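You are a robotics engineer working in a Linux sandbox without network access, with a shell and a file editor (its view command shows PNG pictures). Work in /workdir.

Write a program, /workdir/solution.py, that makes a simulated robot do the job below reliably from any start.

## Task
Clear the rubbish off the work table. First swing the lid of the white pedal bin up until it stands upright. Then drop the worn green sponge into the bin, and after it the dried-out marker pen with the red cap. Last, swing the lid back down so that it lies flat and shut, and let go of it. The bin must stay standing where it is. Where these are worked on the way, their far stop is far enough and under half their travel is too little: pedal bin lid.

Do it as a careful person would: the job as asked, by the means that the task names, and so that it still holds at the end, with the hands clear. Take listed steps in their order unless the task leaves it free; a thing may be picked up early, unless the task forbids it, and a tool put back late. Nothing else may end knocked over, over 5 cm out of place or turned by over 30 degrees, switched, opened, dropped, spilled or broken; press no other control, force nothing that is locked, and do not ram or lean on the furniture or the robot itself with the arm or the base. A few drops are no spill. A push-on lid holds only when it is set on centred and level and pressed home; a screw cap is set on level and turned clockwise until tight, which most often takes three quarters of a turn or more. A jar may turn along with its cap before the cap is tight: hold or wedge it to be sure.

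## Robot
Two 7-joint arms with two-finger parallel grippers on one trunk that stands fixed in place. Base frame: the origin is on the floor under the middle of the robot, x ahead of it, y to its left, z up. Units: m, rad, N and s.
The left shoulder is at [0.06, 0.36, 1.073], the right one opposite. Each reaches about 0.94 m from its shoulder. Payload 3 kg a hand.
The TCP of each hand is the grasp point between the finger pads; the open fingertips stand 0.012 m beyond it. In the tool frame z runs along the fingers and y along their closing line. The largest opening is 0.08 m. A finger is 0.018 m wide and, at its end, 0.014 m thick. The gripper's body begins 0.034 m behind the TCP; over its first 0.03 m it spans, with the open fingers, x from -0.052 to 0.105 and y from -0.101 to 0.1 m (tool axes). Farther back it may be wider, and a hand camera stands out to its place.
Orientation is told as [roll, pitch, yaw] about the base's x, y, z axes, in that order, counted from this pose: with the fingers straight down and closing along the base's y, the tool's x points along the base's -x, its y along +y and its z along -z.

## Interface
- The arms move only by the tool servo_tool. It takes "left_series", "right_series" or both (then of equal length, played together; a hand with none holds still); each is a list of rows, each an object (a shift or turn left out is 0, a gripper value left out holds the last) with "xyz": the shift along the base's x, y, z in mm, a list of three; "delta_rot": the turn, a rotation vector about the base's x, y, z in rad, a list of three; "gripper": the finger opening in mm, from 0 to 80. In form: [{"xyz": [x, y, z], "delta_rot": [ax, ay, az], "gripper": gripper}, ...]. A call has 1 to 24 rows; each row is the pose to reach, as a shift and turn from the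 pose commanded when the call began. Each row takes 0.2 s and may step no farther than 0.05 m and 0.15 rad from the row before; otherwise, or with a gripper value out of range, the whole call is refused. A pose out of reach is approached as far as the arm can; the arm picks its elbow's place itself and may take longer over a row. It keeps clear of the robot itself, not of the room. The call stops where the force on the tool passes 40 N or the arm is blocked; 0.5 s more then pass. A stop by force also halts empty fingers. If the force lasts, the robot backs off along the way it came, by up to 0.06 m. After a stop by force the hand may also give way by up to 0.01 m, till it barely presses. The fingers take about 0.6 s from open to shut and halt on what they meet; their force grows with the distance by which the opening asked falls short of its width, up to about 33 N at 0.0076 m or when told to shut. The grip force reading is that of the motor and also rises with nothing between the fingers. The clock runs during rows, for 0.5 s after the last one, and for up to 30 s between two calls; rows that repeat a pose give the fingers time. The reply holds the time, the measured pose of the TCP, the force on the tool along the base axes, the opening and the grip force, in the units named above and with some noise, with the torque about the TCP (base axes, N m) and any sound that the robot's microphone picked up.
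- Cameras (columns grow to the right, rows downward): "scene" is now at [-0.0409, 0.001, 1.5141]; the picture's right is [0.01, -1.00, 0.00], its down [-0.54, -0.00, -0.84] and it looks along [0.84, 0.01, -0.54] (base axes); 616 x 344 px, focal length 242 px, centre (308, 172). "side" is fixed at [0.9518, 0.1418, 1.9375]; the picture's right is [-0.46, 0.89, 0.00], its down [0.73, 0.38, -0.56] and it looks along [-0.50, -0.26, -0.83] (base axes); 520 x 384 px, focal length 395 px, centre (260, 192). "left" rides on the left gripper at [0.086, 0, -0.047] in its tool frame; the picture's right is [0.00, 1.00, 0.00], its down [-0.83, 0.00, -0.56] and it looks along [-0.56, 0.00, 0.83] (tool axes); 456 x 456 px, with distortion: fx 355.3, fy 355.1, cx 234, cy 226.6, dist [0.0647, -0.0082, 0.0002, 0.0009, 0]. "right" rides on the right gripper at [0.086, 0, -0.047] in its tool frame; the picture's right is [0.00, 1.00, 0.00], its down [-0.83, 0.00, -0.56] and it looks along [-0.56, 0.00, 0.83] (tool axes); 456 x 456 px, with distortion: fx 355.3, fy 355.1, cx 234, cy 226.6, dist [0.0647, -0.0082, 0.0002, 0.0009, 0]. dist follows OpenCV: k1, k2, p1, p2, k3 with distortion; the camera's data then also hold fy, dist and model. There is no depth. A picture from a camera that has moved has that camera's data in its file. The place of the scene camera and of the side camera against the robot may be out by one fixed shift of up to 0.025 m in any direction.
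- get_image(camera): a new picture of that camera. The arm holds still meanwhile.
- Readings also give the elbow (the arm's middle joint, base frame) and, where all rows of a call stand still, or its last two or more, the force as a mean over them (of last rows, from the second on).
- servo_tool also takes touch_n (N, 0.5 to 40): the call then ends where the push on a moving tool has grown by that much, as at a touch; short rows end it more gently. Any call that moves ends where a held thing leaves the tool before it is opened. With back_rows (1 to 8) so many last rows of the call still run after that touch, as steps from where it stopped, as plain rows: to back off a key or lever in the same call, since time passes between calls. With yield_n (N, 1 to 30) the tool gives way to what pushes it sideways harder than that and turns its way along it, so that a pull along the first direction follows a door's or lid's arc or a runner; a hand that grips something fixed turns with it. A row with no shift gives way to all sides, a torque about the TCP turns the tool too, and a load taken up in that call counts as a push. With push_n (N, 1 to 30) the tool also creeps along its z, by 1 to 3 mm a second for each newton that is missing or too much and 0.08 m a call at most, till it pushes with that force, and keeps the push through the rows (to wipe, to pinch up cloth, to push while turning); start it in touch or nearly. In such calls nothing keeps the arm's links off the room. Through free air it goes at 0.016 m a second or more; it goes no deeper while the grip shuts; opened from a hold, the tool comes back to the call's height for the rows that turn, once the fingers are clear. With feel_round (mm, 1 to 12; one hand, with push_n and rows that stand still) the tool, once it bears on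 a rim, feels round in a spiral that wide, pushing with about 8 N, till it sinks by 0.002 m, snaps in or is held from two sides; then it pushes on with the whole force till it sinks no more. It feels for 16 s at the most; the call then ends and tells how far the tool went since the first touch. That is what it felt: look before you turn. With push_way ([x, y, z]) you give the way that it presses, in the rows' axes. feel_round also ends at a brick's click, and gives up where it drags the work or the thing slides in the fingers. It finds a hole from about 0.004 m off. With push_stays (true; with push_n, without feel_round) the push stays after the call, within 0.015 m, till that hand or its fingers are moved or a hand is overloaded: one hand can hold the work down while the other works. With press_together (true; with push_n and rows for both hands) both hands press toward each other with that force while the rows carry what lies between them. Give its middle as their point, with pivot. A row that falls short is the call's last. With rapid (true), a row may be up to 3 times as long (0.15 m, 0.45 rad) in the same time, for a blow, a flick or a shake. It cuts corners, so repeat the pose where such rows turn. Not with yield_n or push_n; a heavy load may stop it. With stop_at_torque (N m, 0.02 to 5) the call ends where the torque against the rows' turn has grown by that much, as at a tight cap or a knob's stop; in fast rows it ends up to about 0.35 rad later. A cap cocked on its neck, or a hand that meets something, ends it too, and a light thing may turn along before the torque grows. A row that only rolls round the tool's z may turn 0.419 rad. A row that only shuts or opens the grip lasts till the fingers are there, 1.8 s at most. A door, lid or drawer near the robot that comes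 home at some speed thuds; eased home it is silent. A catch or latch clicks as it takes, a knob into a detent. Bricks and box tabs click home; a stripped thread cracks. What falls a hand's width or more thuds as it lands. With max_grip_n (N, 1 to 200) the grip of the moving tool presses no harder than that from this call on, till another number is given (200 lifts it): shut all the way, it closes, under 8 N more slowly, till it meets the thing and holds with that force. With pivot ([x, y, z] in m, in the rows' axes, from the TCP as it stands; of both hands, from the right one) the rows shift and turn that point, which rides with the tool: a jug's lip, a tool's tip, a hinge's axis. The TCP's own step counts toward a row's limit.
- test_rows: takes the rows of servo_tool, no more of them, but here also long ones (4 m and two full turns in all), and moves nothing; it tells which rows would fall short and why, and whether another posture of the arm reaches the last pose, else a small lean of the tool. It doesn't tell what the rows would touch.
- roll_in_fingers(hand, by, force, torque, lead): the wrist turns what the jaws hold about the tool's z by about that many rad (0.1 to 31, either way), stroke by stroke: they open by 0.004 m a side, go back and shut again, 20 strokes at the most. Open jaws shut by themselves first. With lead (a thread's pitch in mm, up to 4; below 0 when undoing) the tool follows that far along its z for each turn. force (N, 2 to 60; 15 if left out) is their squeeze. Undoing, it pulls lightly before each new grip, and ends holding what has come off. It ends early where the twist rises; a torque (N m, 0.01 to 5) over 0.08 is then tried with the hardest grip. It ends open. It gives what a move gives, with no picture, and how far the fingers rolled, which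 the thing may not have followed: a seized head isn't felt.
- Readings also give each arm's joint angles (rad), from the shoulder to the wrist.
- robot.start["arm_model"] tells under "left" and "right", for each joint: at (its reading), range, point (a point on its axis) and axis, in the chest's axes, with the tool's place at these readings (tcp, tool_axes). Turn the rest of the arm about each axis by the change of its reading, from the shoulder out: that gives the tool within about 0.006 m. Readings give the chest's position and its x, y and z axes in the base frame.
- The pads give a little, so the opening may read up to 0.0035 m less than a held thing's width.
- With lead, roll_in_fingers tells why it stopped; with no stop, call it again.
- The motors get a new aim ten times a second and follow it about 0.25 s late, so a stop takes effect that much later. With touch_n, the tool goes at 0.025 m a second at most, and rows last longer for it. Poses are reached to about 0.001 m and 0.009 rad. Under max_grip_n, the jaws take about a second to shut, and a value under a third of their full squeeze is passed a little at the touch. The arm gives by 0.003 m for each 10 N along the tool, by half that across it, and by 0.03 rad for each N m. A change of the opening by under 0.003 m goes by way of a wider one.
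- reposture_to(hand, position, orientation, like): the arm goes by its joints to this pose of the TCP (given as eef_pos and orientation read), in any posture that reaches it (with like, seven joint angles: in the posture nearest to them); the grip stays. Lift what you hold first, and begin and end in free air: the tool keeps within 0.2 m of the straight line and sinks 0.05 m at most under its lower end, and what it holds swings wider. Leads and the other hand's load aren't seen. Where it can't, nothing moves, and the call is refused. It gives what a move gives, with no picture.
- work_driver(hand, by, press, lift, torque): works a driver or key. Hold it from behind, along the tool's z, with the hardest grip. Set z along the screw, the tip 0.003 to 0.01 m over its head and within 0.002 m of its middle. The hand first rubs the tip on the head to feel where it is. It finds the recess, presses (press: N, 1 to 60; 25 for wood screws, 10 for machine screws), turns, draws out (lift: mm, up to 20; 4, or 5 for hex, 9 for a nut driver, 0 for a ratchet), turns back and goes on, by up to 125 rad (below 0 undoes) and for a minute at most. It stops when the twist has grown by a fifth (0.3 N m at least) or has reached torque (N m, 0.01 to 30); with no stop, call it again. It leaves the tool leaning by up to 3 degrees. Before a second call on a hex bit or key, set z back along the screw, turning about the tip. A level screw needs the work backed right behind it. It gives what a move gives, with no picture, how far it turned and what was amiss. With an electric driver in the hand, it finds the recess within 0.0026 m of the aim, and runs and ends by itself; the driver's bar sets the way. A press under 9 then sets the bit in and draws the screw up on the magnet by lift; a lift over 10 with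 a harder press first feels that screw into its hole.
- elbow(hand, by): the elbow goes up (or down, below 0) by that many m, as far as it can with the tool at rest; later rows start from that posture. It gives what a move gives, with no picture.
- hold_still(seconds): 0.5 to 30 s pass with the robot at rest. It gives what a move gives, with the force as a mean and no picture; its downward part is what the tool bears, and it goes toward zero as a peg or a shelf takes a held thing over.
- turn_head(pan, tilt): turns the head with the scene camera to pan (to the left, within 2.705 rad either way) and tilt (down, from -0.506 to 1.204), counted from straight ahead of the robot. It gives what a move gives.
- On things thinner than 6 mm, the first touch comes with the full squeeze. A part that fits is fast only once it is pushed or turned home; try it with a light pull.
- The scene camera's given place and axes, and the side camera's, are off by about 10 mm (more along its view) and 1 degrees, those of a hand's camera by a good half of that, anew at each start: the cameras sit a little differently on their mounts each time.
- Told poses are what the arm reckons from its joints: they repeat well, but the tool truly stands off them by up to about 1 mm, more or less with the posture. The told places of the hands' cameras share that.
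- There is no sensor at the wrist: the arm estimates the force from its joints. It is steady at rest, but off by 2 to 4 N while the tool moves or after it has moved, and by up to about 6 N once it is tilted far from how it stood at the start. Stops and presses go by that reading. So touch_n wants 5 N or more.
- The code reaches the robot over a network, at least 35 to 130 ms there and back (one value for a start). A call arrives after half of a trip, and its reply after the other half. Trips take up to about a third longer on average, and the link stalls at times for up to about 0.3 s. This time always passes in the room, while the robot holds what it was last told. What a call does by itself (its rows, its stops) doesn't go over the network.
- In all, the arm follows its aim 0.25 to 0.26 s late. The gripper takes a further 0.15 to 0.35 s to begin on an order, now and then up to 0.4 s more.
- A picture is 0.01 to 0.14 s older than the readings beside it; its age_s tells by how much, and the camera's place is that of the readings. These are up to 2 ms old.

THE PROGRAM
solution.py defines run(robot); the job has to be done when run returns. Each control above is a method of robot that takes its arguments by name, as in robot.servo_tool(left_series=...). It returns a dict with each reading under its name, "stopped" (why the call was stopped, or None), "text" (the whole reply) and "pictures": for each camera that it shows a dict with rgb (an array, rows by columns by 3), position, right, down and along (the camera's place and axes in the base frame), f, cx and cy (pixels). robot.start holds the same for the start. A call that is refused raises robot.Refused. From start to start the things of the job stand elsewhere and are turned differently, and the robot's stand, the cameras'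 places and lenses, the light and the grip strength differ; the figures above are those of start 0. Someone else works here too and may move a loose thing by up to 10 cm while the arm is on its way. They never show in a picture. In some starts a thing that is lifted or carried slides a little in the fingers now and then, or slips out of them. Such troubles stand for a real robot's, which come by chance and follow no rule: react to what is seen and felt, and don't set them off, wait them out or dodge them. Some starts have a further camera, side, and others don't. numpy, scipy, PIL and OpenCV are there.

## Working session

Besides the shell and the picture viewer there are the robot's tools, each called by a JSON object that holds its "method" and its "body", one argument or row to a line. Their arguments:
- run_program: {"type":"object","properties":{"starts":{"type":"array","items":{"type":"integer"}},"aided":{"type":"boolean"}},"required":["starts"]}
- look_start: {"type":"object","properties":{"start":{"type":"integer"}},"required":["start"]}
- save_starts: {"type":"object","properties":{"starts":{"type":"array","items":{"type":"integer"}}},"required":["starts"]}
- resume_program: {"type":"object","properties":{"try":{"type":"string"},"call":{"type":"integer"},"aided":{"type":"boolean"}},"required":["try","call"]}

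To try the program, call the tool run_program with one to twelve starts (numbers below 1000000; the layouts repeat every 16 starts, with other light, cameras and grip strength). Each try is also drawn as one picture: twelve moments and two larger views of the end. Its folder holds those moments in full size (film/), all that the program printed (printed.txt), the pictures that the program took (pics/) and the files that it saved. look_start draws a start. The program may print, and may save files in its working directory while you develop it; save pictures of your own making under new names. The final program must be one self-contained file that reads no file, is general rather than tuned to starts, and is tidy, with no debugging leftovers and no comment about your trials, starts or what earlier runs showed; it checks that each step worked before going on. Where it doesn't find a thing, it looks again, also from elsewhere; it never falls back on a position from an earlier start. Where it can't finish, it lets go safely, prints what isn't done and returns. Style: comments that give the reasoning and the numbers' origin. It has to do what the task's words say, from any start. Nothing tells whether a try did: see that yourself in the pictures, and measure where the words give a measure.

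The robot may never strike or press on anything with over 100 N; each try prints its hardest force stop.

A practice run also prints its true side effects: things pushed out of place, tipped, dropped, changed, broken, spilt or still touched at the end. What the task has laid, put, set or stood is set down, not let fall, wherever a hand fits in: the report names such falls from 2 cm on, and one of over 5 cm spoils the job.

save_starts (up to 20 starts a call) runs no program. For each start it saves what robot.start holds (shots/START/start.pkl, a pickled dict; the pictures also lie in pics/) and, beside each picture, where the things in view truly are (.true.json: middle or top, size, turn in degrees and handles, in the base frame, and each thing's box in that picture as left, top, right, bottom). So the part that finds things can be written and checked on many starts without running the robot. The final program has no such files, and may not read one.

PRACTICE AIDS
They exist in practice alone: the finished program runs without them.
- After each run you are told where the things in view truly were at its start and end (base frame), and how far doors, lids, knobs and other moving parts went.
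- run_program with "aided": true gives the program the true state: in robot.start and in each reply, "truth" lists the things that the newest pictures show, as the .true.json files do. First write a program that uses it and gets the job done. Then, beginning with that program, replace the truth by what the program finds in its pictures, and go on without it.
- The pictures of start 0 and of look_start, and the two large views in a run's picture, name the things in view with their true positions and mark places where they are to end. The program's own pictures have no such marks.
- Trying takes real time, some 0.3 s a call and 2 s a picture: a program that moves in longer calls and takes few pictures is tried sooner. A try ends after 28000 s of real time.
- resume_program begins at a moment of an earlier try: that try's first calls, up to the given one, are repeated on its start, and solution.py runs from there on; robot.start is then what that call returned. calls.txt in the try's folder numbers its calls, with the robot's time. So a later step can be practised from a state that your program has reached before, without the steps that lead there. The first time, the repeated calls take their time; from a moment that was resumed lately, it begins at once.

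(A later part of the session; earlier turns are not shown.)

```bash
cd /workdir; ls; ls dev runs; cat dev/p1_head.py dev/p3_arm.py
```

```text
dev
pics
runs
shots
solution.py
start0
dev:
base.py
cam.py
cmp.py
e1.py
e2.py
e3.py
kin.py
p1_head.py
p3_arm.py
p4_poses.py
p5_robot.py
rec.py
s1.py
s2.py
s3.py
s4.py

runs:
002_start0
003_start0
004_start0
004_start15
004_start2
004_start8
005_start0
006_start0
007_start0
"""Open the pedal bin, drop in the sponge and then the marker pen, and shut the bin again.

The bin is found by its two black rings. Fitting them in several views also measures the
table's height and how each camera sits on its mount. The lid is not squeezed: its tab lies
loosely between the open fingers, so a small error in the hinge's place cannot drag the bin.
Every move is first rehearsed on a model of the arm, because the robot does not keep its
links off the room by itself.

Lengths are in m and angles in rad, unless a name or a comment says otherwise.
"""
import itertools
from dataclasses import dataclass, replace

import cv2
import numpy as np
from scipy.optimize import least_squares
from scipy.spatial.transform import Rotation

HANDS = ("left", "right")
UP = np.array([0.0, 0.0, 1.0])
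FINGERS_DOWN = np.diag([-1.0, 1.0, -1.0])   # the tool's axes at orientation [0, 0, 0]
DEGREE = np.pi / 180

# The bin's shape, measured in close pictures of it. Its place is never assumed.
BIN_RADIUS = 0.125
BIN_HEIGHT = 0.345
BAND_BOTTOM = 0.335     # lower edge of the black band under the rim, above the table
FOOT_RING_TOP = 0.020   # upper edge of the black ring round the foot
HINGE_HEIGHT = 0.349    # the hinge lies on the rim, opposite the tab
TAB_REACH = 0.148       # from the lid's middle to the tab's front edge
UPRIGHT = 94 * DEGREE   # the lid's far stop; its own weight holds it there

# From the robot's data sheet.
FULL_OPENING = 0.08
FINGERTIP = 0.012       # how far the tips stand beyond the TCP
FINGER_WIDTH = 0.018
FINGER_THICKNESS = 0.014
MAX_ROWS = 24


class Trouble(Exception):
    """A step did not work as planned."""


# ---------------------------------------------------------------------------- geometry

def unit(vector):
    return np.asarray(vector, float) / np.linalg.norm(vector)


def turn(rotation_vector):
    """Rotation matrix (or matrices) of a rotation vector (or vectors)."""
    return Rotation.from_rotvec(rotation_vector).as_matrix()


def turn_between(axes_from, axes_to):
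    """Rotation vector (or vectors), in the base frame, that takes one set of axes to another."""
    return Rotation.from_matrix(axes_to @ np.swapaxes(axes_from, -1, -2)).as_rotvec()


def heading(angle):
    """Level unit vector (or vectors) at this angle from the base's x."""
    return np.stack([np.cos(angle), np.sin(angle), np.zeros_like(angle)], -1)


def bearing(vector):
    return np.arctan2(vector[..., 1], vector[..., 0])


def grid(*ranges):
    """All combinations of the given values, one to a row."""
    return np.stack(np.meshgrid(*ranges, indexing="ij"), -1).reshape(-1, len(ranges))


def cylinder_distance(points, centre, radius, low, high):
    """Signed distance to a cylinder that stands along z round the given (x, y)."""
    sideways = np.hypot(points[..., 0] - centre[0], points[..., 1] - centre[1]) - radius
    lengthwise = np.maximum(low - points[..., 2], points[..., 2] - high)
    outside = np.hypot(np.maximum(sideways, 0), np.maximum(lengthwise, 0))
    return outside + np.minimum(np.maximum(sideways, lengthwise), 0)


@dataclass
class Bin:
    foot: np.ndarray    # middle of its underside, so foot[2] is the table's height
    facing: float       # bearing of the tab and the pedal

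    @property
    def mouth(self):
        return self.foot + BIN_HEIGHT * UP

    @property
    def hinge(self):
        return self.foot + HINGE_HEIGHT * UP - BIN_RADIUS * heading(self.facing)

    def lid_axes(self, lid):
        """Columns: from the hinge to the tab, along the hinge, out of the lid's top."""
        side = heading(self.facing + np.pi / 2)
        return turn(np.multiply.outer(-lid, side)) @ turn(self.facing * UP)

    def on_lid(self, points, lid):
        """Base coordinates of points that are given from the lid's middle, in its axes."""
        return self.hinge + (np.asarray(points) + [BIN_RADIUS, 0, 0]) @ self.lid_axes(lid).T

    def distance(self, points, lid):
        """Distance of points to the nearest of body, pedal, lid and tab."""
        in_lid = (points - self.hinge) @ self.lid_axes(lid) - [BIN_RADIUS, 0, 0]
        pedal = self.foot + 0.14 * heading(self.facing)
        return np.min([
            cylinder_distance(points, self.foot, BIN_RADIUS, self.foot[2], self.mouth[2]),
            cylinder_distance(points, pedal, 0.05, self.foot[2], self.foot[2] + 0.045),
            cylinder_distance(in_lid, (0, 0), BIN_RADIUS, -0.004, 0.032),
            cylinder_distance(in_lid, (0.112, 0), 0.045, 0, 0.004)], axis=0)


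# ---------------------------------------------------------------------------- arm model

IMPOSSIBLE = 100    # the cost from which a route must not be taken


@dataclass
class Pose:
    """A place on a route, and how the stretch that leads to it is travelled."""
    point: np.ndarray
    axes: np.ndarray
    pace: float = 0.035     # m a row; the robot allows 0.05
    lid: float = None       # the lid's angle, where the fingers have it or are about to


def ball_row(first, last, radius, count):
    return [(*point, radius) for point in np.linspace(first, last, count)]


# Balls (x, y, z, radius in the tool frame) that cover the hand, matched to pictures of it:
# a flat body, the plug and cable above it, a block on its back, the camera and the wrist.
HAND_BALLS = np.array(
    ball_row((0, -0.083, -0.054), (0, 0.083, -0.054), 0.023, 7)
    + ball_row((0, -0.081, -0.083), (0, 0.081, -0.083), 0.025, 7)
    + ball_row((0, -0.065, -0.120), (0, 0.065, -0.120), 0.030, 4)
    + ball_row((-0.036, 0, -0.055), (-0.036, 0, -0.075), 0.022, 2)
    + ball_row((0.050, 0, -0.088), (0.097, 0, -0.064), 0.026, 2)
    + ball_row((0, 0, -0.125), (0, 0, -0.230), 0.050, 4))
# The forearm's balls: back from the wrist, out to the side on which it bulges, radius.
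FOREARM_BALLS = np.array([(0, 0, 0.056), (0, 0.045, 0.056), (0, 0.082, 0.050),
                          (0.06, 0.085, 0.042), (0.12, 0.075, 0.040), (0.18, 0.04, 0.055),
                          (0.24, 0, 0.062), (0.31, 0, 0.062), (0.38, 0, 0.110)])


def finger_balls(opening):
    return [ball for side in (1, -1)
            for ball in ball_row((0, side * (opening / 2 + 0.007), 0.004),
                                 (0, side * (opening / 2 + 0.015), -0.024), 0.012, 3)]


def place_balls(balls, tcp, tool_axes):
    """Centres and radii of balls that ride on the tool, for many poses of it."""
    balls = np.asarray(balls)
    return tcp[:, None] + balls[:, :3] @ np.swapaxes(tool_axes, 1, 2), balls[:, 3]


class Arm:
    """Kinematics of one arm, for many sets of joint angles at a time."""

    def __init__(self, start, hand):
        model = start["arm_model"][hand]
        chest = np.array(start["chest position"])
        chest_axes = np.array(start["chest axes"])
        self.zero = np.array(model["at"])
        self.low, self.high = np.array(model["range"]).T
        self.joint_axes = np.array([unit(axis) for axis in model["axis"]]) @ chest_axes
        self.joint_points = chest + np.array(model["point"]) @ chest_axes
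        self.tcp = chest + np.array(model["tcp"]) @ chest_axes
        self.tool_axes = Rotation.from_matrix((model["tool_axes"] @ chest_axes).T).as_matrix()
        self.shoulder = self.joint_points[1]
        self.side = np.sign(self.shoulder[1])   # the arms are mirror images

    def forward(self, joints):
        """TCP, tool axes, and each joint's axis and point."""
        rotation = np.tile(np.eye(3), (len(joints), 1, 1))
        shift = np.zeros((len(joints), 3))
        axes, points = [], []
        for axis, point, angle in zip(self.joint_axes, self.joint_points, (joints - self.zero).T):
            axes.append(rotation @ axis)
            points.append(rotation @ point + shift)
            rotation = rotation @ turn(np.outer(angle, axis))
            shift = points[-1] - rotation @ point
        return (rotation @ self.tcp + shift, rotation @ self.tool_axes,
                np.stack(axes, 1), np.stack(points, 1))

    def step(self, joints, point, tool_axes):
        """Reach a nearby pose with the least joint motion, as the robot's servo does."""
        for _ in range(2):
            tcp, now, axes, points = self.forward(joints)
            miss = np.hstack([point - tcp, turn_between(now, tool_axes)])
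            rates = np.concatenate([np.cross(axes, tcp[:, None] - points), axes], 2)
            gram = np.swapaxes(rates, 1, 2) @ rates + 1e-5 * np.eye(6)
            change = (rates @ np.linalg.solve(gram, miss[..., None]))[..., 0]
            joints = np.clip(joints + np.clip(change, -0.3, 0.3), self.low, self.high)
        return joints

    def forearm(self, joints):
        """TCP, and the centres and radii of the balls that cover the forearm."""
        tcp, _, axes, points = self.forward(joints)
        wrist = points[:, 5]
        back = axes[:, 4] * np.sign(np.sum(axes[:, 4] * (points[:, 3] - wrist), 1))[:, None]
        forearm_axes = np.stack([back, -self.side * axes[:, 5]], 1)
        return tcp, wrist[:, None] + FOREARM_BALLS[:, :2] @ forearm_axes, FOREARM_BALLS[:, 2]


def gap_to_bin(centres, radii, bin_, lid):
    return (bin_.distance(centres, lid) - radii).min(-1)


def gap_to_both(centres, radii, bin_, lid):
    """Least gap to the bin or the table. The table's height is the surer, by some 10 mm."""
    to_table = (centres[..., 2] - radii).min(-1) - bin_.foot[2]
    return np.minimum(gap_to_bin(centres, radii, bin_, lid), to_table + 0.010)


def tightness(gap):
    """Cost of a gap: none from 45 mm on. Under 10 mm, the models' errors could close it."""
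    return np.where(gap < 0.010, IMPOSSIBLE + 100 * (0.010 - gap),
                    3 * np.clip(1 - gap / 0.045, 0, 1) ** 2)


def rehearse(arm, joints, routes, bin_, lid, tip_balls):
    """Cost of each route, by its least gaps and its least reserve of joint range.

    All routes have the same number of poses. The tip balls cover the fingers and their load.
    They are only kept off the bin, since they have to come close to the table.
    """
    joints = np.tile(joints, (len(routes), 1))
    point, axes = arm.forward(joints)[:2]
    arm_gap, hand_gap, tip_gap, reserve = np.full((4, len(routes)), np.inf)
    for poses in zip(*routes):
        shift = np.array([pose.point for pose in poses]) - point
        spin = turn_between(axes, np.array([pose.axes for pose in poses]))
        at_lid = poses[0].lid is not None
        lid = poses[0].lid if at_lid else lid
        count = int(max(np.linalg.norm(shift, axis=1).max() / 0.03,
                        np.linalg.norm(spin, axis=1).max() / 0.12)) + 1
        for _ in range(count):
            point, axes = point + shift / count, turn(spin / count) @ axes
            joints = arm.step(joints, point, axes)
            tcp, *forearm = arm.forearm(joints)
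            arm_gap = np.minimum(arm_gap, gap_to_both(*forearm, bin_, lid))
            if not at_lid:  # there, at_tab has set the hand's place against the lid
                hand, tips = (place_balls(balls, point, axes) for balls in (HAND_BALLS, tip_balls))
                hand_gap = np.minimum(hand_gap, gap_to_both(*hand, bin_, lid))
                tip_gap = np.minimum(tip_gap, gap_to_bin(*tips, bin_, lid))
            # The elbow counts as spent 0.4 rad before its stop: there the arm is stretched.
            free = np.minimum(joints - arm.low - [0, 0, 0, 0.4, 0, 0, 0], arm.high - joints)
            reached = np.linalg.norm(tcp - point, axis=1) < 0.004
            reserve = np.minimum(reserve, np.where(reached, free.min(1), 0))
    strain = np.where(reserve < 0.08, IMPOSSIBLE, 2 * np.clip(1 - reserve / 0.4, 0, 1) ** 2)
    # The fingers are slim and their place is known well, so they may come 10 mm nearer.
    return tightness(arm_gap) + tightness(hand_gap) + tightness(tip_gap + 0.010) + strain


def ways_between(start, end, bin_):
    """Ways from one pose to another, as (cost, two poses in between), the plainest first."""
    def via(pose, height, away=0.0, axes=None):
        point = pose.point + away * heading(bearing(pose.point - bin_.foot))
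        point[2] = max(point[2], height)
        return Pose(point, pose.axes if axes is None else axes)

    def plumb(pose):
        return turn(bearing(-pose.axes[:, 0]) * UP) @ FINGERS_DOWN

    def step_back(pose, height):    # only a pose beside the bin has to get away from it
        return 0.09 if pose.point[2] < height - 0.1 else 0.0

    spin = turn_between(start.axes, end.axes)
    thirds = [Pose(start.point + part * (end.point - start.point), turn(part * spin) @ start.axes)
              for part in (1 / 3, 2 / 3)]
    level = max(start.point[2], end.point[2])
    over_rim = max(level, bin_.mouth[2] + 0.12)
    over_lid = bin_.hinge[2] + BIN_RADIUS + TAB_REACH + 0.05
    # That high, the arm reaches the bin only with the fingers leaning away from the robot.
    leaning = turn([0, -0.45, 0])
    in_front = Pose(np.append(bin_.foot[:2] - [BIN_RADIUS + 0.13, 0], level), thirds[1].axes)
    return [
        (0.0, thirds),
        (0.1, [via(start, level), via(end, level)]),
        (0.2, [via(start, over_rim), via(end, over_rim)]),
        (0.3, [via(pose, over_rim, step_back(pose, over_rim)) for pose in (start, end)]),
        (0.3, [via(pose, over_rim, step_back(pose, over_rim), plumb(pose))
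               for pose in (start, end)]),
        (0.7, [via(pose, over_lid, 0.0, leaning @ plumb(pose)) for pose in (start, end)]),
        (0.7, [via(pose, over_lid, step_back(pose, over_rim), leaning @ plumb(pose))
               for pose in (start, end)]),
        # Last, because it leads over the floor.
        (2.0, [via(start, level, step_back(start, level)), in_front]),
        (2.0, [in_front, via(end, level, step_back(end, level))]),
    ]


def best_route(arm, joints, goals, bin_, lid, tip_balls):
    """The cheapest route to one of the goals, as (cost, route).

    Goals are (cost, poses). While even the best route is tight, its two poses in between are
    varied at random, upward only, since unmodelled things stand on the table.
    """
    here = Pose(*(value[0] for value in arm.forward(joints[None])[:2]))
    options = [(cost + way_cost, way + poses) for cost, poses in goals
               for way_cost, way in ways_between(here, poses[0], bin_)]
    random = np.random.default_rng(0)

    def varied(pose):
        shift = random.normal(0, 0.03, 3)
        shift[2] = abs(shift[2])
        return Pose(pose.point + shift, turn(random.normal(0, 0.25, 3)) @ pose.axes)

    for _ in range(4):
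        hardship = rehearse(arm, joints, [route for _, route in options], bin_, lid, tip_balls)
        totals = hardship + [cost for cost, _ in options]
        order = np.argsort(totals)
        best = totals[order[0]], options[order[0]][1]
        if hardship[order[0]] < 1:
            break
        kept = [options[i] for i in order[:30]]
        options = kept + [(cost + 0.3, [varied(route[0]), varied(route[1])] + route[2:])
                          for cost, route in kept for _ in range(10)]
    return best
```

```bash
cd /workdir; cat dev/p4_poses.py dev/p5_robot.py dev/e3.py
```

```text
# ---------------------------------------------------------------------------- poses

TAB_GAP = 0.042     # the opening that leaves the lid about 5 mm of play at the steepest slant


def at_tab(bin_, lid, flip, slants, back=0.0, pace=0.015):
    """The pose in which the tab lies loosely between the fingers, with the lid at this angle.

    A hand that turned with the lid all the way would run out of joint range. So it slants
    against the lid: down onto it when shut and up from under it when upright (slants).
    """
    slant = np.interp(lid, [0, UPRIGHT], slants)
    along = np.array([-np.cos(slant), 0, -np.sin(slant)])    # in the lid's axes
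    across = np.array([-np.sin(slant), 0, np.cos(slant)])
    # The tab stands 23 mm out from the wall. With the lid shut, 16 mm of it go between the
    # fingers; as soon as the wall is out of the way, 20 mm.
    depth = np.interp(lid, [0, 15 * DEGREE], [0.016, 0.020])
    # The lower finger bears the lid: with its face at the tab's edge while it slants down,
    # with its tip while it slants up. It keeps 4 mm below where it would touch.
    below = 0.004 + (depth + 0.003) * np.tan(max(-slant, 0))
    tcp = ([TAB_REACH, 0, 0] + (depth - FINGERTIP - back) * along + (TAB_GAP / 2 - below) * across)
    axes = np.column_stack([np.cross(flip * across, along), flip * across, along])
    return Pose(bin_.on_lid(tcp, lid), bin_.lid_axes(lid) @ axes, pace, lid)


def swing(bin_, first, last, flip, slants):
    """Poses that come up to the tab, swing the lid from one angle to the other and draw back."""
    def pose(lid, **more):
        return at_tab(bin_, lid, flip, slants, **more)

    # Chords of 5 degrees stay within 0.3 mm of the arc. The last 5 degrees are taken at
    # 6 mm a second, so that the lid comes home without a thud.
    angles = np.linspace(first, last, 20)
    return ([replace(pose(first, back=0.06, pace=0.035), lid=None), pose(first, pace=0.01)]
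            + [pose(lid) for lid in angles[1:-1]]
            + [pose(last, pace=0.0012), pose(last, back=0.06, pace=0.01)])


# The choices for a swing, as (cost, flip, slants): the camera on either side of the tab, and
# the smaller slants preferred.
SWINGS = [(cost, flip, np.multiply(slants, DEGREE)) for flip in (1, -1)
          for cost, slants in ((0.0, (25, -35)), (0.1, (30, -45)), (0.6, (35, -48)))]


@dataclass
class Kind:
    """A kind of rubbish, and the grips that hold it."""
    name: str
    size: tuple         # length, width, height as it lies
    held: tuple         # range of the opening while it is held
    force: float        # N
    skews: tuple        # degrees by which the closing line may be off square
    rolls: tuple        # degrees by which one finger may stand higher than the other
    shifts: tuple       # of the grip along the thing
    offsets: tuple      # of the open hand across it; the closing fingers take that up


@dataclass
class Item:
    kind: Kind
    centre: np.ndarray
    yaw: float          # bearing of its long side


SPONGE = Kind("sponge", (0.09, 0.06, 0.03), (0.008, 0.068), 12,
              skews=(0, 12, -12), rolls=(0, 8, -8), shifts=(0, 0.02, -0.02), offsets=(0,))
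MARKER = Kind("marker pen", (0.135, 0.018, 0.018), (0.009, 0.032), 30,
              skews=(0, 15, -15, 30, -30), rolls=(0,), shifts=(0, 0.02, -0.02, 0.04, -0.04),
              offsets=(0, 0.016, -0.016))


def grips(item, bin_, lid):
    """The best poses to grip an item from above, as (cost, pose).

    Square, upright and in the middle is best. Near the bin the wide hand needs to lean, skew
    or shift instead.
    """
    kind = item.kind
    flip, skew, lean, roll, shift, offset = grid(
        (0, 180), kind.skews, (0, 15, -15, 30, -30, 45, -45), kind.rolls, kind.shifts,
        kind.offsets).T
    angles = np.column_stack([item.yaw + (flip + skew) * DEGREE, lean * DEGREE, roll * DEGREE])
    axes = Rotation.from_euler("ZYX", angles).as_matrix() @ FINGERS_DOWN
    points = (item.centre + np.outer(shift, heading(item.yaw))
              + np.outer(offset, heading(item.yaw + np.pi / 2)))
    # The lowest corner of the open fingertips stays 3 mm over the table.
    corner = [FINGER_WIDTH / 2, FULL_OPENING / 2 + FINGER_THICKNESS, FINGERTIP]
    rise = bin_.foot[2] + 0.003 + np.abs(axes[:, 2]) @ corner - points[:, 2]
    points += (rise / axes[:, 2, 2])[:, None] * axes[:, :, 2]
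    cost = ((skew / 25) ** 2 + (lean / 45) ** 2 + (roll / 10) ** 2 + (shift / 0.045) ** 2
            + (offset / 0.025) ** 2)
    total = cost + tightness(gap_to_both(*place_balls(HAND_BALLS, points, axes), bin_, lid))
    return [(cost[i], Pose(points[i], axes[i], pace=0.01))
            for i in np.argsort(total)[:40] if total[i] < IMPOSSIBLE]


def backed_off(pose, distance):
    """The pose that far back along the fingers."""
    return Pose(pose.point - distance * pose.axes[:, 2], pose.axes)


def drops(bin_, centre_in_tool):
    """Poses that hold an item over the middle of the bin and then just above its rim."""
    options = []
    for yaw, lean in grid(np.arange(-150, 181, 30), (0, 20)) * DEGREE:
        axes = turn([0, -lean, 0]) @ turn(yaw * UP) @ FINGERS_DOWN
        low = Pose(bin_.mouth + 0.05 * UP - axes @ centre_in_tool, axes, pace=0.02)
        options.append((lean, [Pose(low.point + 0.05 * UP, axes), low]))
    return options


# ---------------------------------------------------------------------------- moving

class Driver:
    """Moves the arms along poses and keeps the newest readings."""

    def __init__(self, robot):
        self.robot = robot
        self.readings = robot.start

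    def pose(self, hand):
        rotation = Rotation.from_euler("xyz", self.readings[f"{hand}_orientation"]).as_matrix()
        return Pose(np.array(self.readings[f"{hand}_eef_pos"]), rotation @ FINGERS_DOWN)

    def joints(self, hand):
        return np.array(self.readings[f"{hand}_joint angles"])

    def opening(self, hand):
        return self.readings[f"{hand}_opening"]

    def send(self, hand, rows, **options):
        try:
            self.readings = self.robot.servo_tool(**{f"{hand}_series": rows}, **options)
        except self.robot.Refused as refusal:
            raise Trouble(f"a move of the {hand} hand was refused: {refusal}") from refusal
        if self.readings["stopped"]:
            raise Trouble(f"the {hand} hand was stopped: {self.readings['stopped']}")

    def set_fingers(self, hand, opening, **options):
        # Six rows and the pause after them give the fingers 1.7 s, enough for a slow start.
        self.send(hand, [{"gripper": 1000 * opening}] * 6, **options)

    def glide(self, hand, poses, **options):
        """Pass through the poses without halting at them, and make sure of the last one."""
        steps, last = [], self.pose(hand)
        for pose in poses:
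            shift, spin = pose.point - last.point, turn_between(last.axes, pose.axes)
            count = int(max(np.linalg.norm(shift) / pose.pace, np.linalg.norm(spin) / 0.11)) + 1
            steps += [(last.point + part * shift, turn(part * spin) @ last.axes)
                      for part in np.arange(1, count + 1) / count]
            last = pose
        for first in range(0, len(steps), MAX_ROWS):
            now = self.pose(hand)
            self.send(hand, [{"xyz": (1000 * (point - now.point)).tolist(),
                              "delta_rot": turn_between(now.axes, axes).tolist()}
                             for point, axes in steps[first:first + MAX_ROWS]], **options)
        now = self.pose(hand)
        # Six times the accuracy that the data sheet promises.
        if (np.linalg.norm(now.point - last.point) > 0.006
                or np.linalg.norm(turn_between(now.axes, last.axes)) > 0.054):
            raise Trouble(f"the {hand} hand fell short of its goal")

    def travel(self, hand, poses):
        """Halt at each pose, so that the lagging arm cuts none of the rehearsed corners."""
        for pose in poses:
            self.glide(hand, [pose])

import pickle
def run(robot):
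    d=Driver(robot); arms={h:Arm(robot.start,h) for h in HANDS}; LOG=[]
    T={t['name']:t for t in robot.start['truth']}
    def look(c,tag):
        r=robot.get_image(camera=c); T.update({t['name']:t for t in r['truth']})
        LOG.append(dict(tag=tag,cam=c,pic=r['pictures'][c],truth=dict(T)))
    for c,p in robot.start['pictures'].items(): LOG.append(dict(tag='start',cam=c,pic=p,truth=dict(T)))
    l=T['pedal bin lid']; b=Bin(np.array([*T['pedal bin']['centre'][:2],.7]),float(bearing(np.array(l['handles'][0])-l['pivot'])))
    cam={h:d.pose(h).axes.T@(robot.start['pictures'][h]['position']-d.pose(h).point) for h in HANDS}
    print('cam',cam)
    def item(kind):
        if kind is MARKER: return Item(MARKER,np.array(T['marker pen']['centre']),np.radians(T['marker pen']['yaw']))
        c=np.array(T['sponge']['corners']); e=max([c[1]-c[0],c[2]-c[1]],key=lambda v:np.hypot(*v[:2]))
        return Item(SPONGE,np.array(T['sponge']['centre']),float(bearing(e)))
    lid=0.
    def plan(h,goals,tips=None):
        c,r=best_route(arms[h],d.joints(h),goals,b,lid,tips or finger_balls(d.opening(h))); return c,r
    def go(h,goals,tips=None):
        c,r=plan(h,goals,tips); print(h,'cost %.2f'%c,d.joints(h))
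        if c>=IMPOSSIBLE: raise Trouble('no route')
        d.travel(h,r)
    def home(h): go(h,[(0,[Pose(np.array([0.34,0.43*arms[h].side,1.27]),FINGERS_DOWN)])])
    def do_swing(f,l):
        nonlocal lid
        best=None
        for h in HANDS:
            goals=[(c,swing(b,f,l,fl,sl)) for c,fl,sl in SWINGS]
            c,r=plan(h,goals,finger_balls(TAB_GAP))
            if best is None or c<best[0]: best=c,h,r
        c,h,r=best; print('swing',h,c)
        d.set_fingers(h,TAB_GAP); d.travel(h,r[:3]); look(h,'tab%d'%(f>1))
        d.glide(h,r[3:4]); d.glide(h,r[4:-2]); d.glide(h,r[-2:-1]); print('heard' in d.readings['text']); d.glide(h,r[-1:]); lid=l
        look(h,'tab%d'%(l>1)); print('lid',T['pedal bin lid']['now'])
        home(h); d.set_fingers(h,.08); look('scene','lid%d'%(l>1))
    try:
        for h in HANDS: home(h)
        robot.turn_head(pan=0,tilt=0.7); look('scene','lid0')
        for h in HANDS:
            for da in (-55,0,55):
                az=bearing(b.foot-arms[h].shoulder)+da*DEGREE*arms[h].side
                ax=turn(az*UP)@FINGERS_DOWN
                go(h,[(0,[Pose(b.mouth+0.19*UP-0.27*heading(az)-ax@cam[h],ax)])]); look(h,'survey')
            home(h)
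        do_swing(0,UPRIGHT)
        for kind,h in ((SPONGE,'right'),(MARKER,'left')):
          for attempt in range(3):
            try:
                look(h,'home'); it=item(kind)
                c,r=plan(h,[(c,[backed_off(g,.1),g]) for c,g in grips(it,b,lid)]); print(kind.name,c,it.centre)
                d.travel(h,r[:-1]); look(h,'hover'); it2=item(kind)
                if np.linalg.norm(it2.centre-it.centre)>0.004: print('MOVED',it2.centre); home(h); continue
                g=r[-1]; d.glide(h,[g],touch_n=15); d.set_fingers(h,0,max_grip_n=kind.force)
                print('grip',d.opening(h),d.readings[h+'_grasp_force'],d.readings[h+'_contact_force'])
                d.glide(h,[replace(r[-2],pace=0.02)]); look(h,'held'); print('lift',d.opening(h))
                ct=g.axes.T@(it.centre-g.point); ct[1]=0
                go(h,drops(b,ct),finger_balls(kind.size[1])+ball_row(ct-[kind.size[0]/2-.01,0,0],ct+[kind.size[0]/2-.01,0,0],kind.size[1]/2,4))
                print('over',d.opening(h)); d.set_fingers(h,.08); print([l for l in d.readings['text'].split('\n') if 'heard' in l]); look(h,'inside'); home(h); break
            except Trouble as e:
                print('TROUBLE',e,d.pose(h).point,d.opening(h)); d.set_fingers(h,.08); home(h)
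        do_swing(UPRIGHT,0)
    finally:
        pickle.dump(LOG,open('log.pkl','wb'))
```

```bash
cd /workdir; cat dev/cam.py dev/s4.py dev/rec.py dev/cmp.py; cat dev/e2.py; nproc; free -g
```

```text
import numpy as np, cv2
def project(p, X):
    X=np.asarray(X,float); d=X-p['position']
    x=d@p['right']; y=d@p['down']; z=d@p['along']
    x=x/z; y=y/z
    if 'dist' in p:
        k1,k2,p1,p2,k3=p['dist']; r2=x*x+y*y; g=1+r2*(k1+r2*(k2+r2*k3))
        x,y=x*g+2*p1*x*y+p2*(r2+2*x*x), y*g+p1*(r2+2*y*y)+2*p2*x*y
    return np.stack([p['cx']+p['f']*x,p['cy']+p.get('fy',p['f'])*y],-1)
def ortho(p,c,z,half,res):
    n=int(2*half/res); g=(np.arange(n)-n/2+.5)*res
    X=np.stack(np.broadcast_arrays(c[0]-g[:,None],c[1]-g[None,:],z),-1)
    uv=project(p,X).astype(np.float32)
    return cv2.remap(p['rgb'],uv[...,0],uv[...,1],cv2.INTER_CUBIC)
import pickle,json,glob,time,sys
src=''.join(open(f'dev/{f}.py').read() for f in ('p1_head','p3_arm','p4_poses'))
exec(src)
def truth(s):
    T={}
    for f in glob.glob(f'shots/{s}/pics/*.true.json'):
        for t in json.load(open(f))['things']: T[t['name']]=t
    l=T['pedal bin lid']; b=Bin(np.array([*T['pedal bin']['centre'][:2],.7]),float(bearing(np.array(l['handles'][0])-l['pivot'])))
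    c=np.array(T['sponge']['corners']); e=[c[1]-c[0],c[2]-c[1]]; e=max(e,key=lambda v:np.hypot(*v[:2]))
    return b,Item(SPONGE,np.array(T['sponge']['centre']),float(bearing(e))),Item(MARKER,np.array(T['marker pen']['centre']),np.radians(T['marker pen']['yaw']))
def run(arm,q,route):
    q=q[None]; p,R=arm.forward(q)[:2]
    for k in route:
        w=turn_between(R,k.axes[None]); d=k.point-p
        for i in range(15):
            p,R=p+d/15,turn(w/15)@R; q=arm.step(q,p,R)
    return q[0]
def plan(arm,q,goals,b,lid,load):
    c,r=best_route(arm,q,goals,b,lid,load)
    return c,r,[i for i,(cc,g) in enumerate(goals) if g[-1] is r[-1]][0],int(100*max(r[0].point[2],r[1].point[2]))
if __name__=='__main__':
  for s in range(16):
    st=pickle.load(open(f'shots/{s}/start.pkl','rb')); b,sp,mk=truth(s)
    arms={h:Arm(st,h) for h in HANDS}; Q={}
    for h,a in arms.items(): Q[h]=run(a,np.array(st[h+'_joint angles']),[Pose(np.array([0.34,0.43*a.side,1.27]),FINGERS_DOWN)])
    t=time.time(); out=[]
    for f,l in ((0,UPRIGHT),(UPRIGHT,0)):
      for h,a in arms.items():
        c,r,i,j=plan(a,Q[h],[(c,swing(b,f,l,fl,sl)) for c,fl,sl in SWINGS],b,f,finger_balls(TAB_GAP)); out.append('%s %.2f sw%d w%d'%(h[0],c,i,j))
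    print(s,' | '.join(out),'t%.1f'%(time.time()-t))
    for it,h in ((sp,'right'),(mk,'left')):
        t=time.time(); a=arms[h]; G=grips(it,b,UPRIGHT)
        c,r,i,j=plan(a,Q[h],[(c,[backed_off(g,.1),g]) for c,g in G],b,UPRIGHT,finger_balls(.08))
        if r is None: print('   none',it.kind.name); continue
        g=r[-1]; q=run(a,Q[h],r+[r[-2]]); ct=g.axes.T@(it.centre-g.point); ct[1]=0
        load=ball_row(ct-[it.kind.size[0]/2-.01,0,0],ct+[it.kind.size[0]/2-.01,0,0],it.kind.size[1]/2,4)
        c2,r2,i2,j2=plan(a,q,drops(b,ct),b,UPRIGHT,load+finger_balls(it.kind.size[1]))
        print('    %s cost %.2f (pref %.2f) w%d'%(it.kind.name,c,G[i][0],j),'z',g.axes[:,2].round(2),'ct',ct.round(3),'| carry %.2f d%d w%d'%(c2,i2,j2),'t%.1f'%(time.time()-t))


import pickle as _pickle
class _Rec:
    def __init__(s,robot): s._r=robot; s.start=robot.start; s.Refused=robot.Refused; s.log=[('start',{},robot.start)]
    def __getattr__(s,n):
        def f(**k):
            r=getattr(s._r,n)(**k); s.log.append((n,k,r)); return r
        return f
_run=run
def run(robot):
    r=_Rec(robot)
    try: _run(r)
    finally: _pickle.dump(r.log,open('calls.pkl','wb'))
import pickle,sys
exec(''.join(open(f'dev/{f}.py').read() for f in ('p1_head','p3_arm','p4_poses','p5_robot')))
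np.set_printoptions(precision=2,suppress=True,linewidth=200)
L=pickle.load(open(sys.argv[1]+'/calls.pkl','rb')); st=L[0][2]; arms={h:Arm(st,h) for h in HANDS}; last=st
thr=float(sys.argv[2]) if len(sys.argv)>2 else 0.08
for i,(n,k,r) in enumerate(L):
    if n=='servo_tool':
        h='left' if 'left_series' in k else 'right'; a=arms[h]; q=np.array([last[h+'_joint angles']]); p,R=a.forward(q)[:2]; q0=q[0]; m=9
        for row in k[h+'_series']:
            q=a.step(q,p+np.array(row.get('xyz',[0,0,0]))/1000,turn(row.get('delta_rot',[0,0,0]))@R); m=min(m,np.minimum(q-a.low,a.high-q).min())
        qa=np.array(r[h+'_joint angles'])
        extra=[l for l in r['text'].split('\n') if 'reach' in l or 'heard' in l or 'stop' in l]
        if np.abs(qa-q[0]).max()>thr or extra: print(i,h,'from',q0,'pred',q[0],'real',qa,'m%.2f'%m,'dt %.1f rows %d'%(r['t']-last['t'],len(k[h+'_series'])),extra)
    if 'left_eef_pos' in r: last=r
PROF=np.array([(0.148,0),(0.148,.004),(.125,.004),(.125,.007),(.115,.0135),(.105,.019),(.09,.024),(.07,.028),(.07,-.004),(.125,-.004),(.125,0),(.148,0)])
PTS=np.vstack([np.linspace(a,b,20) for a,b in zip(PROF[:-1],PROF[1:])])
def cage(P,u,th,flip,back=0):
    n=np.array([0,0,1.]); a=np.cross(u,n)
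    phi=np.radians(30-75*th/94); d=0.016+0.004*min(1,th/15)
    zt=np.array([-np.cos(phi),-np.sin(phi)]); yt=np.array([-np.sin(phi),np.cos(phi)])
    rel=PTS-PROF[0]; y=(rel@yt)[rel@zt<d+0.004]
    c=PROF[0]+zt*(d-0.012-back)+yt*(y.min()+y.max())/2
    M=rotv(a*np.radians(th)); U,N=M@u,M@n
    return P+U*(c[0]+0.125)+N*c[1], frame(zt[0]*U+zt[1]*N,flip*(yt[0]*U+yt[1]*N)), (y.max()-y.min()+0.012)*1000
def lid(b):
    b.pic('side'); b.pic('scene')
    for r in b.log[-2:]:
        T=truth(r)
        if 'pedal bin lid' in T: print('   lid',T['pedal bin lid']['now'],T.get('pedal bin',{}).get('centre')); break
def run(robot):
    b=B(robot); T=truth(robot.start)
    P=np.array(T['pedal bin lid']['pivot']); u=np.array(T['pedal bin lid']['handles'][0])-P; u[2]=0; u=unit(u)
    b.go('right',[([0.33,-0.45,1.3],R0)])
    b.go('left',[([0.33,0.40,1.3],R0)])
    p,R,g=cage(P,u,0,1,0.06)
    b.go('left',[(p,R)],grip=g); b.pic('left'); lid(b)
    b.go('left',[cage(P,u,0,1)[:2]],step=0.015); b.pic('left'); lid(b)
    def arc(ths):
        p,R=b.pose('left'); rows=[]
        for t in ths:
            q,Q,g=cage(P,u,t,1); rows.append(dict(xyz=((q-p)*1000).tolist(),delta_rot=vecof(Q@R.T).tolist(),gripper=g))
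        b.last=robot.servo_tool(left_series=rows)
        print(ths[-1],b.last['stopped'],b.last['left_contact_force'],b.last['left_opening'],g,b.last['left_grasp_force'],b.last['left_joint angles'],[l for l in b.last['text'].split('\n') if 'sound' in l or 'hear' in l]); lid(b); b.pic('left')
    arc(np.linspace(2,20,8)); arc(np.linspace(23,50,10)); arc(np.linspace(53,80,10)); arc(np.linspace(82,88,4));arc(np.linspace(90,94,4))
    b.go('left',[cage(P,u,94,1,0.06)[:2]],step=0.015); lid(b); b.pic('left')
    b.go('left',[cage(P,u,94,1)[:2]],step=0.015); lid(b)
    arc(np.linspace(92,80,7)); arc(np.linspace(77,50,10)); arc(np.linspace(47,20,10)); arc(np.linspace(18,4,8)); arc(np.linspace(3,0,4))
    b.go('left',[cage(P,u,0,1,0.06)[:2]],step=0.015); lid(b)
    b.go('left',[([0.33,0.15,1.25],R0)],grip=80)
    b.go('left',[([0.36,0.12,1.25],R0)])
    R=rotv([0,0,np.pi/2])@rotv([0,-0.9,0])@R0
    b.go('right',[([0.36,-0.13,1.33],R)]); b.pic('right'); b.pic('side'); b.pic('scene')
    b.go('left',[([0.36,0.12,1.25],rotv([0,0,-np.pi/2])@R0)]); b.pic('right'); b.pic('side'); b.pic('scene')
    b.go('left',[([0.36,0.12,1.28],rotv([-0.9,0,0])@rotv([0,0,-np.pi/2])@R0)]); b.pic('right')
    b.save()
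2
               total        used        free      shared  buff/cache   available
Mem:               3           0           3           0           0           3
Swap:              0           0           0
```

```bash
cd /workdir; ls runs/005_start0 runs/005_start0/pics runs/003_start0 runs/003_start0/pics; cat runs/003_start0/printed.txt | cut -c1-220 | head -60; cat shots/0/pics/000_scene.true.json | head -c 3000
```

```text
runs/003_start0:
calls.txt
film
film.png
log.pkl
pics
printed.txt
solution.py

runs/003_start0/pics:
000_left.json
000_left.png
000_right.json
000_right.png
000_scene.json
000_scene.png
000_side.json
000_side.png
005_left.json
005_left.png
006_side.json
006_side.png
007_scene.json
007_scene.png
009_left.json
009_left.png
010_side.json
010_side.png
011_scene.json
011_scene.png
013_side.json
013_side.png
014_scene.json
014_scene.png
015_left.json
015_left.png
017_side.json
017_side.png
018_scene.json
018_scene.png
019_left.json
019_left.png
021_side.json
021_side.png
022_scene.json
022_scene.png
023_left.json
023_left.png
025_side.json
025_side.png
026_scene.json
026_scene.png
027_left.json
027_left.png
029_side.json
029_side.png
030_scene.json
030_scene.png
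031_left.json
031_left.png
033_side.json
033_side.png
034_scene.json
034_scene.png
035_left.json
035_left.png
037_side.json
037_side.png
038_scene.json
038_scene.png
040_side.json
040_side.png
041_scene.json
041_scene.png
042_left.json
042_left.png
044_side.json
044_side.png
045_scene.json
045_scene.png
046_left.json
046_left.png
048_side.json
048_side.png
049_scene.json
049_scene.png
050_left.json
050_left.png
052_side.json
052_side.png
053_scene.json
053_scene.png
054_left.json
054_left.png
056_side.json
056_side.png
057_scene.json
057_scene.png
058_left.json
058_left.png
060_side.json
060_side.png
061_scene.json
061_scene.png
066_right.json
066_right.png
067_side.json
067_side.png
068_scene.json
068_scene.png
070_right.json
070_right.png
071_side.json
071_side.png
072_scene.json
072_scene.png
074_right.json
074_right.png

runs/005_start0:
calls.pkl
calls.txt
film
film.png
log.pkl
pics
printed.txt
solution.py

runs/005_start0/pics:
000_left.json
000_left.png
000_right.json
000_right.png
000_scene.json
000_scene.png
000_side.json
000_side.png
009_scene.json
009_scene.png
014_left.json
014_left.png
018_left.json
018_left.png
023_left.json
023_left.png
032_right.json
032_right.png
037_right.json
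037_right.png
041_right.json
041_right.png
052_left.json
052_left.png
060_left.json
060_left.png
066_scene.json
066_scene.png
067_right.json
067_right.png
072_right.json
072_right.png
077_right.json
077_right.png
084_right.json
084_right.png
089_left.json
089_left.png
094_left.json
094_left.png
099_left.json
099_left.png
107_left.json
107_left.png
116_right.json
116_right.png
124_right.json
124_right.png
129_scene.json
129_scene.png
right at [ 0.3296 -0.4497  1.2997] err 0.6 0.3 q [0.185, -0.838, -0.269, 2.164, -0.199, 1.791, -0.045] F [1.3, 0.4, -0.8] open 0.0799 t 2.2
left at [0.3293 0.3993 1.3   ] err 1.0 0.1 q [0.571, -0.92, -0.351, 2.173, -0.286, 1.847, 0.272] F [0.5, -0.2, 0.7] open 0.0799 t 4.7
left at [ 0.4099 -0.05    1.0877] err 0.4 0.3 q [0.775, -0.171, 0.264, 2.405, -1.375, 0.831, 0.459] F [-0.8, 2.8, 5.6] open 0.0358 t 8.6
   lid -0.0 [0.6, -0.05, 0.872]
left at [ 0.4616 -0.0497  1.057 ] err 0.6 0.2 q [0.716, -0.037, 0.22, 2.33, -1.52, 0.764, 0.531] F [-0.1, 1.2, 5.9] open 0.0358 t 10.2
   lid -0.0 [0.6, -0.05, 0.872]
20.0 None [-0.8, 1.5, 2.1] 0.0276 27.588705016174973 0.3 [0.702, -0.138, 0.187, 2.239, -1.223, 0.73, 0.166] []
   lid 18.2 [0.6, -0.05, 0.872]
50.0 None [-0.7, 0.6, 4.3] 0.024 23.83287293330766 0.7 [0.675, -0.054, 0.119, 1.909, -0.852, 0.803, -0.312] []
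   lid 47.0 [0.6, -0.05, 0.872]
80.0 None [-0.7, 2.5, 2.9] 0.0346 34.67345452579652 0.0 [0.599, 0.276, 0.089, 1.347, -0.588, 0.963, -0.691] []
   lid 78.3 [0.6, -0.05, 0.872]
88.0 None [-0.6, 0.0, 1.8] 0.0408 40.43434907101724 0.0 [0.574, 0.4, 0.091, 1.161, -0.539, 1.016, -0.77] []
   lid 85.7 [0.6, -0.05, 0.872]
94.0 None [-1.6, 2.3, 3.2] 0.0446 44.15475047079878 0.1 [0.565, 0.538, 0.093, 0.942, -0.503, 1.101, -0.833] []
   lid 92.4 [0.6, -0.05, 0.872]
left at [ 0.6999 -0.0498  1.3518] err 0.2 0.1 q [0.593, 0.435, 0.103, 0.983, -0.51, 1.173, -0.833] F [1.6, 1.2, 3.9] open 0.0446 t 24.2
   lid 94.0 [0.6, -0.05, 0.872]
left at [ 0.7393 -0.0504  1.3063] err 0.5 0.1 q [0.565, 0.534, 0.094, 0.949, -0.506, 1.098, -0.838] F [-0.1, 1.6, 2.4] open 0.0446 t 25.7
   lid 94.0 [0.6, -0.05, 0.872]
80.0 None [-0.4, 1.0, 3.8] 0.0348 34.67345452579652 0.0 [0.593, 0.272, 0.094, 1.353, -0.585, 0.958, -0.7] []
   lid 81.2 [0.6, -0.05, 0.872]
50.0 None [-1.0, 0.9, 4.4] 0.0235 23.83287293330766 0.3 [0.656, -0.058, 0.136, 1.916, -0.855, 0.792, -0.304] []
   lid 47.0 [0.6, -0.05, 0.872]
20.0 None [-1.0, 2.2, 3.5] 0.0276 27.588705016174973 0.6 [0.663, -0.136, 0.227, 2.236, -1.208, 0.731, 0.159] []
   lid 18.1 [0.6, -0.05, 0.872]
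4.0 None [-0.6, 1.6, 3.6] 0.0348 34.590665112871235 0.4 [0.66, -0.066, 0.269, 2.32, -1.449, 0.752, 0.456] []
   lid 1.6 [0.6, -0.05, 0.872]
0.0 None [-1.0, 2.4, 2.9] 0.036 36.27533474729033 0.1 [0.66, -0.037, 0.276, 2.328, -1.513, 0.768, 0.525] ['heard: thud']
   lid -0.0 [0.6, -0.05, 0.872]
left at [ 0.409  -0.0495  1.0873] err 0.8 0.1 q [0.798, -0.173, 0.241, 2.409, -1.379, 0.831, 0.461] F [-1.2, 2.5, 3.0] open 0.036 t 40.5
   lid -0.0 [0.6, -0.05, 0.872]
left at [0.3306 0.1502 1.2499] err 0.6 0.2 q [0.744, -0.661, -0.056, 2.227, -0.035, 1.58, 0.7] F [0.8, -0.1, 0.9] open 0.0794 t 44.5
left at [0.3603 0.1196 1.2495] err 0.7 0.1 q [0.744, -0.532, -0.049, 2.136, -0.026, 1.539, 0.702] F [1.4, 2.5, 1.0] open 0.0794 t 45.4
right at [ 0.3601 -0.13    1.3304] err 0.4 0.2 q [1.04, -0.916, -0.443, 2.379, 0.375, 1.058, -1.012] F [1.1, 0.3, -0.5] open 0.0799 t 49.0
left at [0.3601 0.1197 1.2508] err 0.9 0.4 q [1.096, -0.571, -0.305, 2.135, -0.157, 1.553, -0.737] F [0.6, 0.9, 0.9] open 0.0794 t 52.5
left at [0.36   0.1196 1.2798] err 0.4 0.4 q [1.187, -1.0, -0.55, 2.52, 0.227, 0.908, -0.935] F [0.9, 1.3, -0.5] open 0.0794 t 54.8
{"time_s": 0.0, "things": [{"name": "pedal bin lid", "centre": [0.599, -0.05, 1.063], "handles": [[0.463, -0.05, 1.051]], "moves": "turns", "axis": [0.0, 1.0, 0.0], "pivot": [0.725, -0.05, 1.049], "now": -0.0, "shut_open": [0.0, 94.0], "box": [288, 169, 365, 221]}, {"name": "sponge", "centre": [0.545, -0.48, 0.716], "corners": [[0.493, -0.496, 0.703], [0.54, -0.534, 0.717], [0.597, -0.464, 0.729], [0.55, -0.426, 0.703]], "top_z": 0.732, "box": [420, 257, 451, 286]}, {"name": "pedal bin", "centre": [0.6, -0.05, 0.872], "size": [0.25, 0.25, 0.345], "yaw": -90.0, "tilt": 0, "foot_top_z": [0.7, 1.045], "box": [289, 198, 363, 286]}, {"name": "marker pen", "centre":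 [0.595, 0.188, 0.709], "size": [0.135, 0.02, 0.018], "yaw": -147.0, "tilt": 0, "foot_top_z": [0.7, 0.718], "box": [256, 246, 273, 273]}]}
```

```bash
cd /workdir; cat > dev/sheet.py <<'E'
import pickle,sys,numpy as np,cv2
def sheet(ims,cols,out,w=456,h=456):
    tiles=[]
    for name,im in ims:
        s=min(w/im.shape[1],h/im.shape[0]); im=cv2.resize(im,None,fx=s,fy=s,interpolation=cv2.INTER_AREA if s<1 else cv2.INTER_CUBIC)
        t=np.zeros((h,w,3),np.uint8); t[:im.shape[0],:im.shape[1]]=im[:h,:w]
        cv2.putText(t,name,(4,16),0,0.5,(255,255,0),1); tiles.append(t)
    while len(tiles)%cols: tiles.append(np.zeros((h,w,3),np.uint8))
    S=np.vstack([np.hstack(tiles[i:i+cols]) for i in range(0,len(tiles),cols)])
    cv2.imwrite(out,S[...,::-1])
if __name__=='__main__':
    L=pickle.load(open(sys.argv[1],'rb'))
    sheet([('%d %s %s'%(i,e['tag'],e['cam']),e['pic']['rgb']) for i,e in enumerate(L)],6,'/tmp/s.png',330,330)
E
python3 dev/sheet.py runs/005_start0/log.pkl
```

```text
(no output)
```

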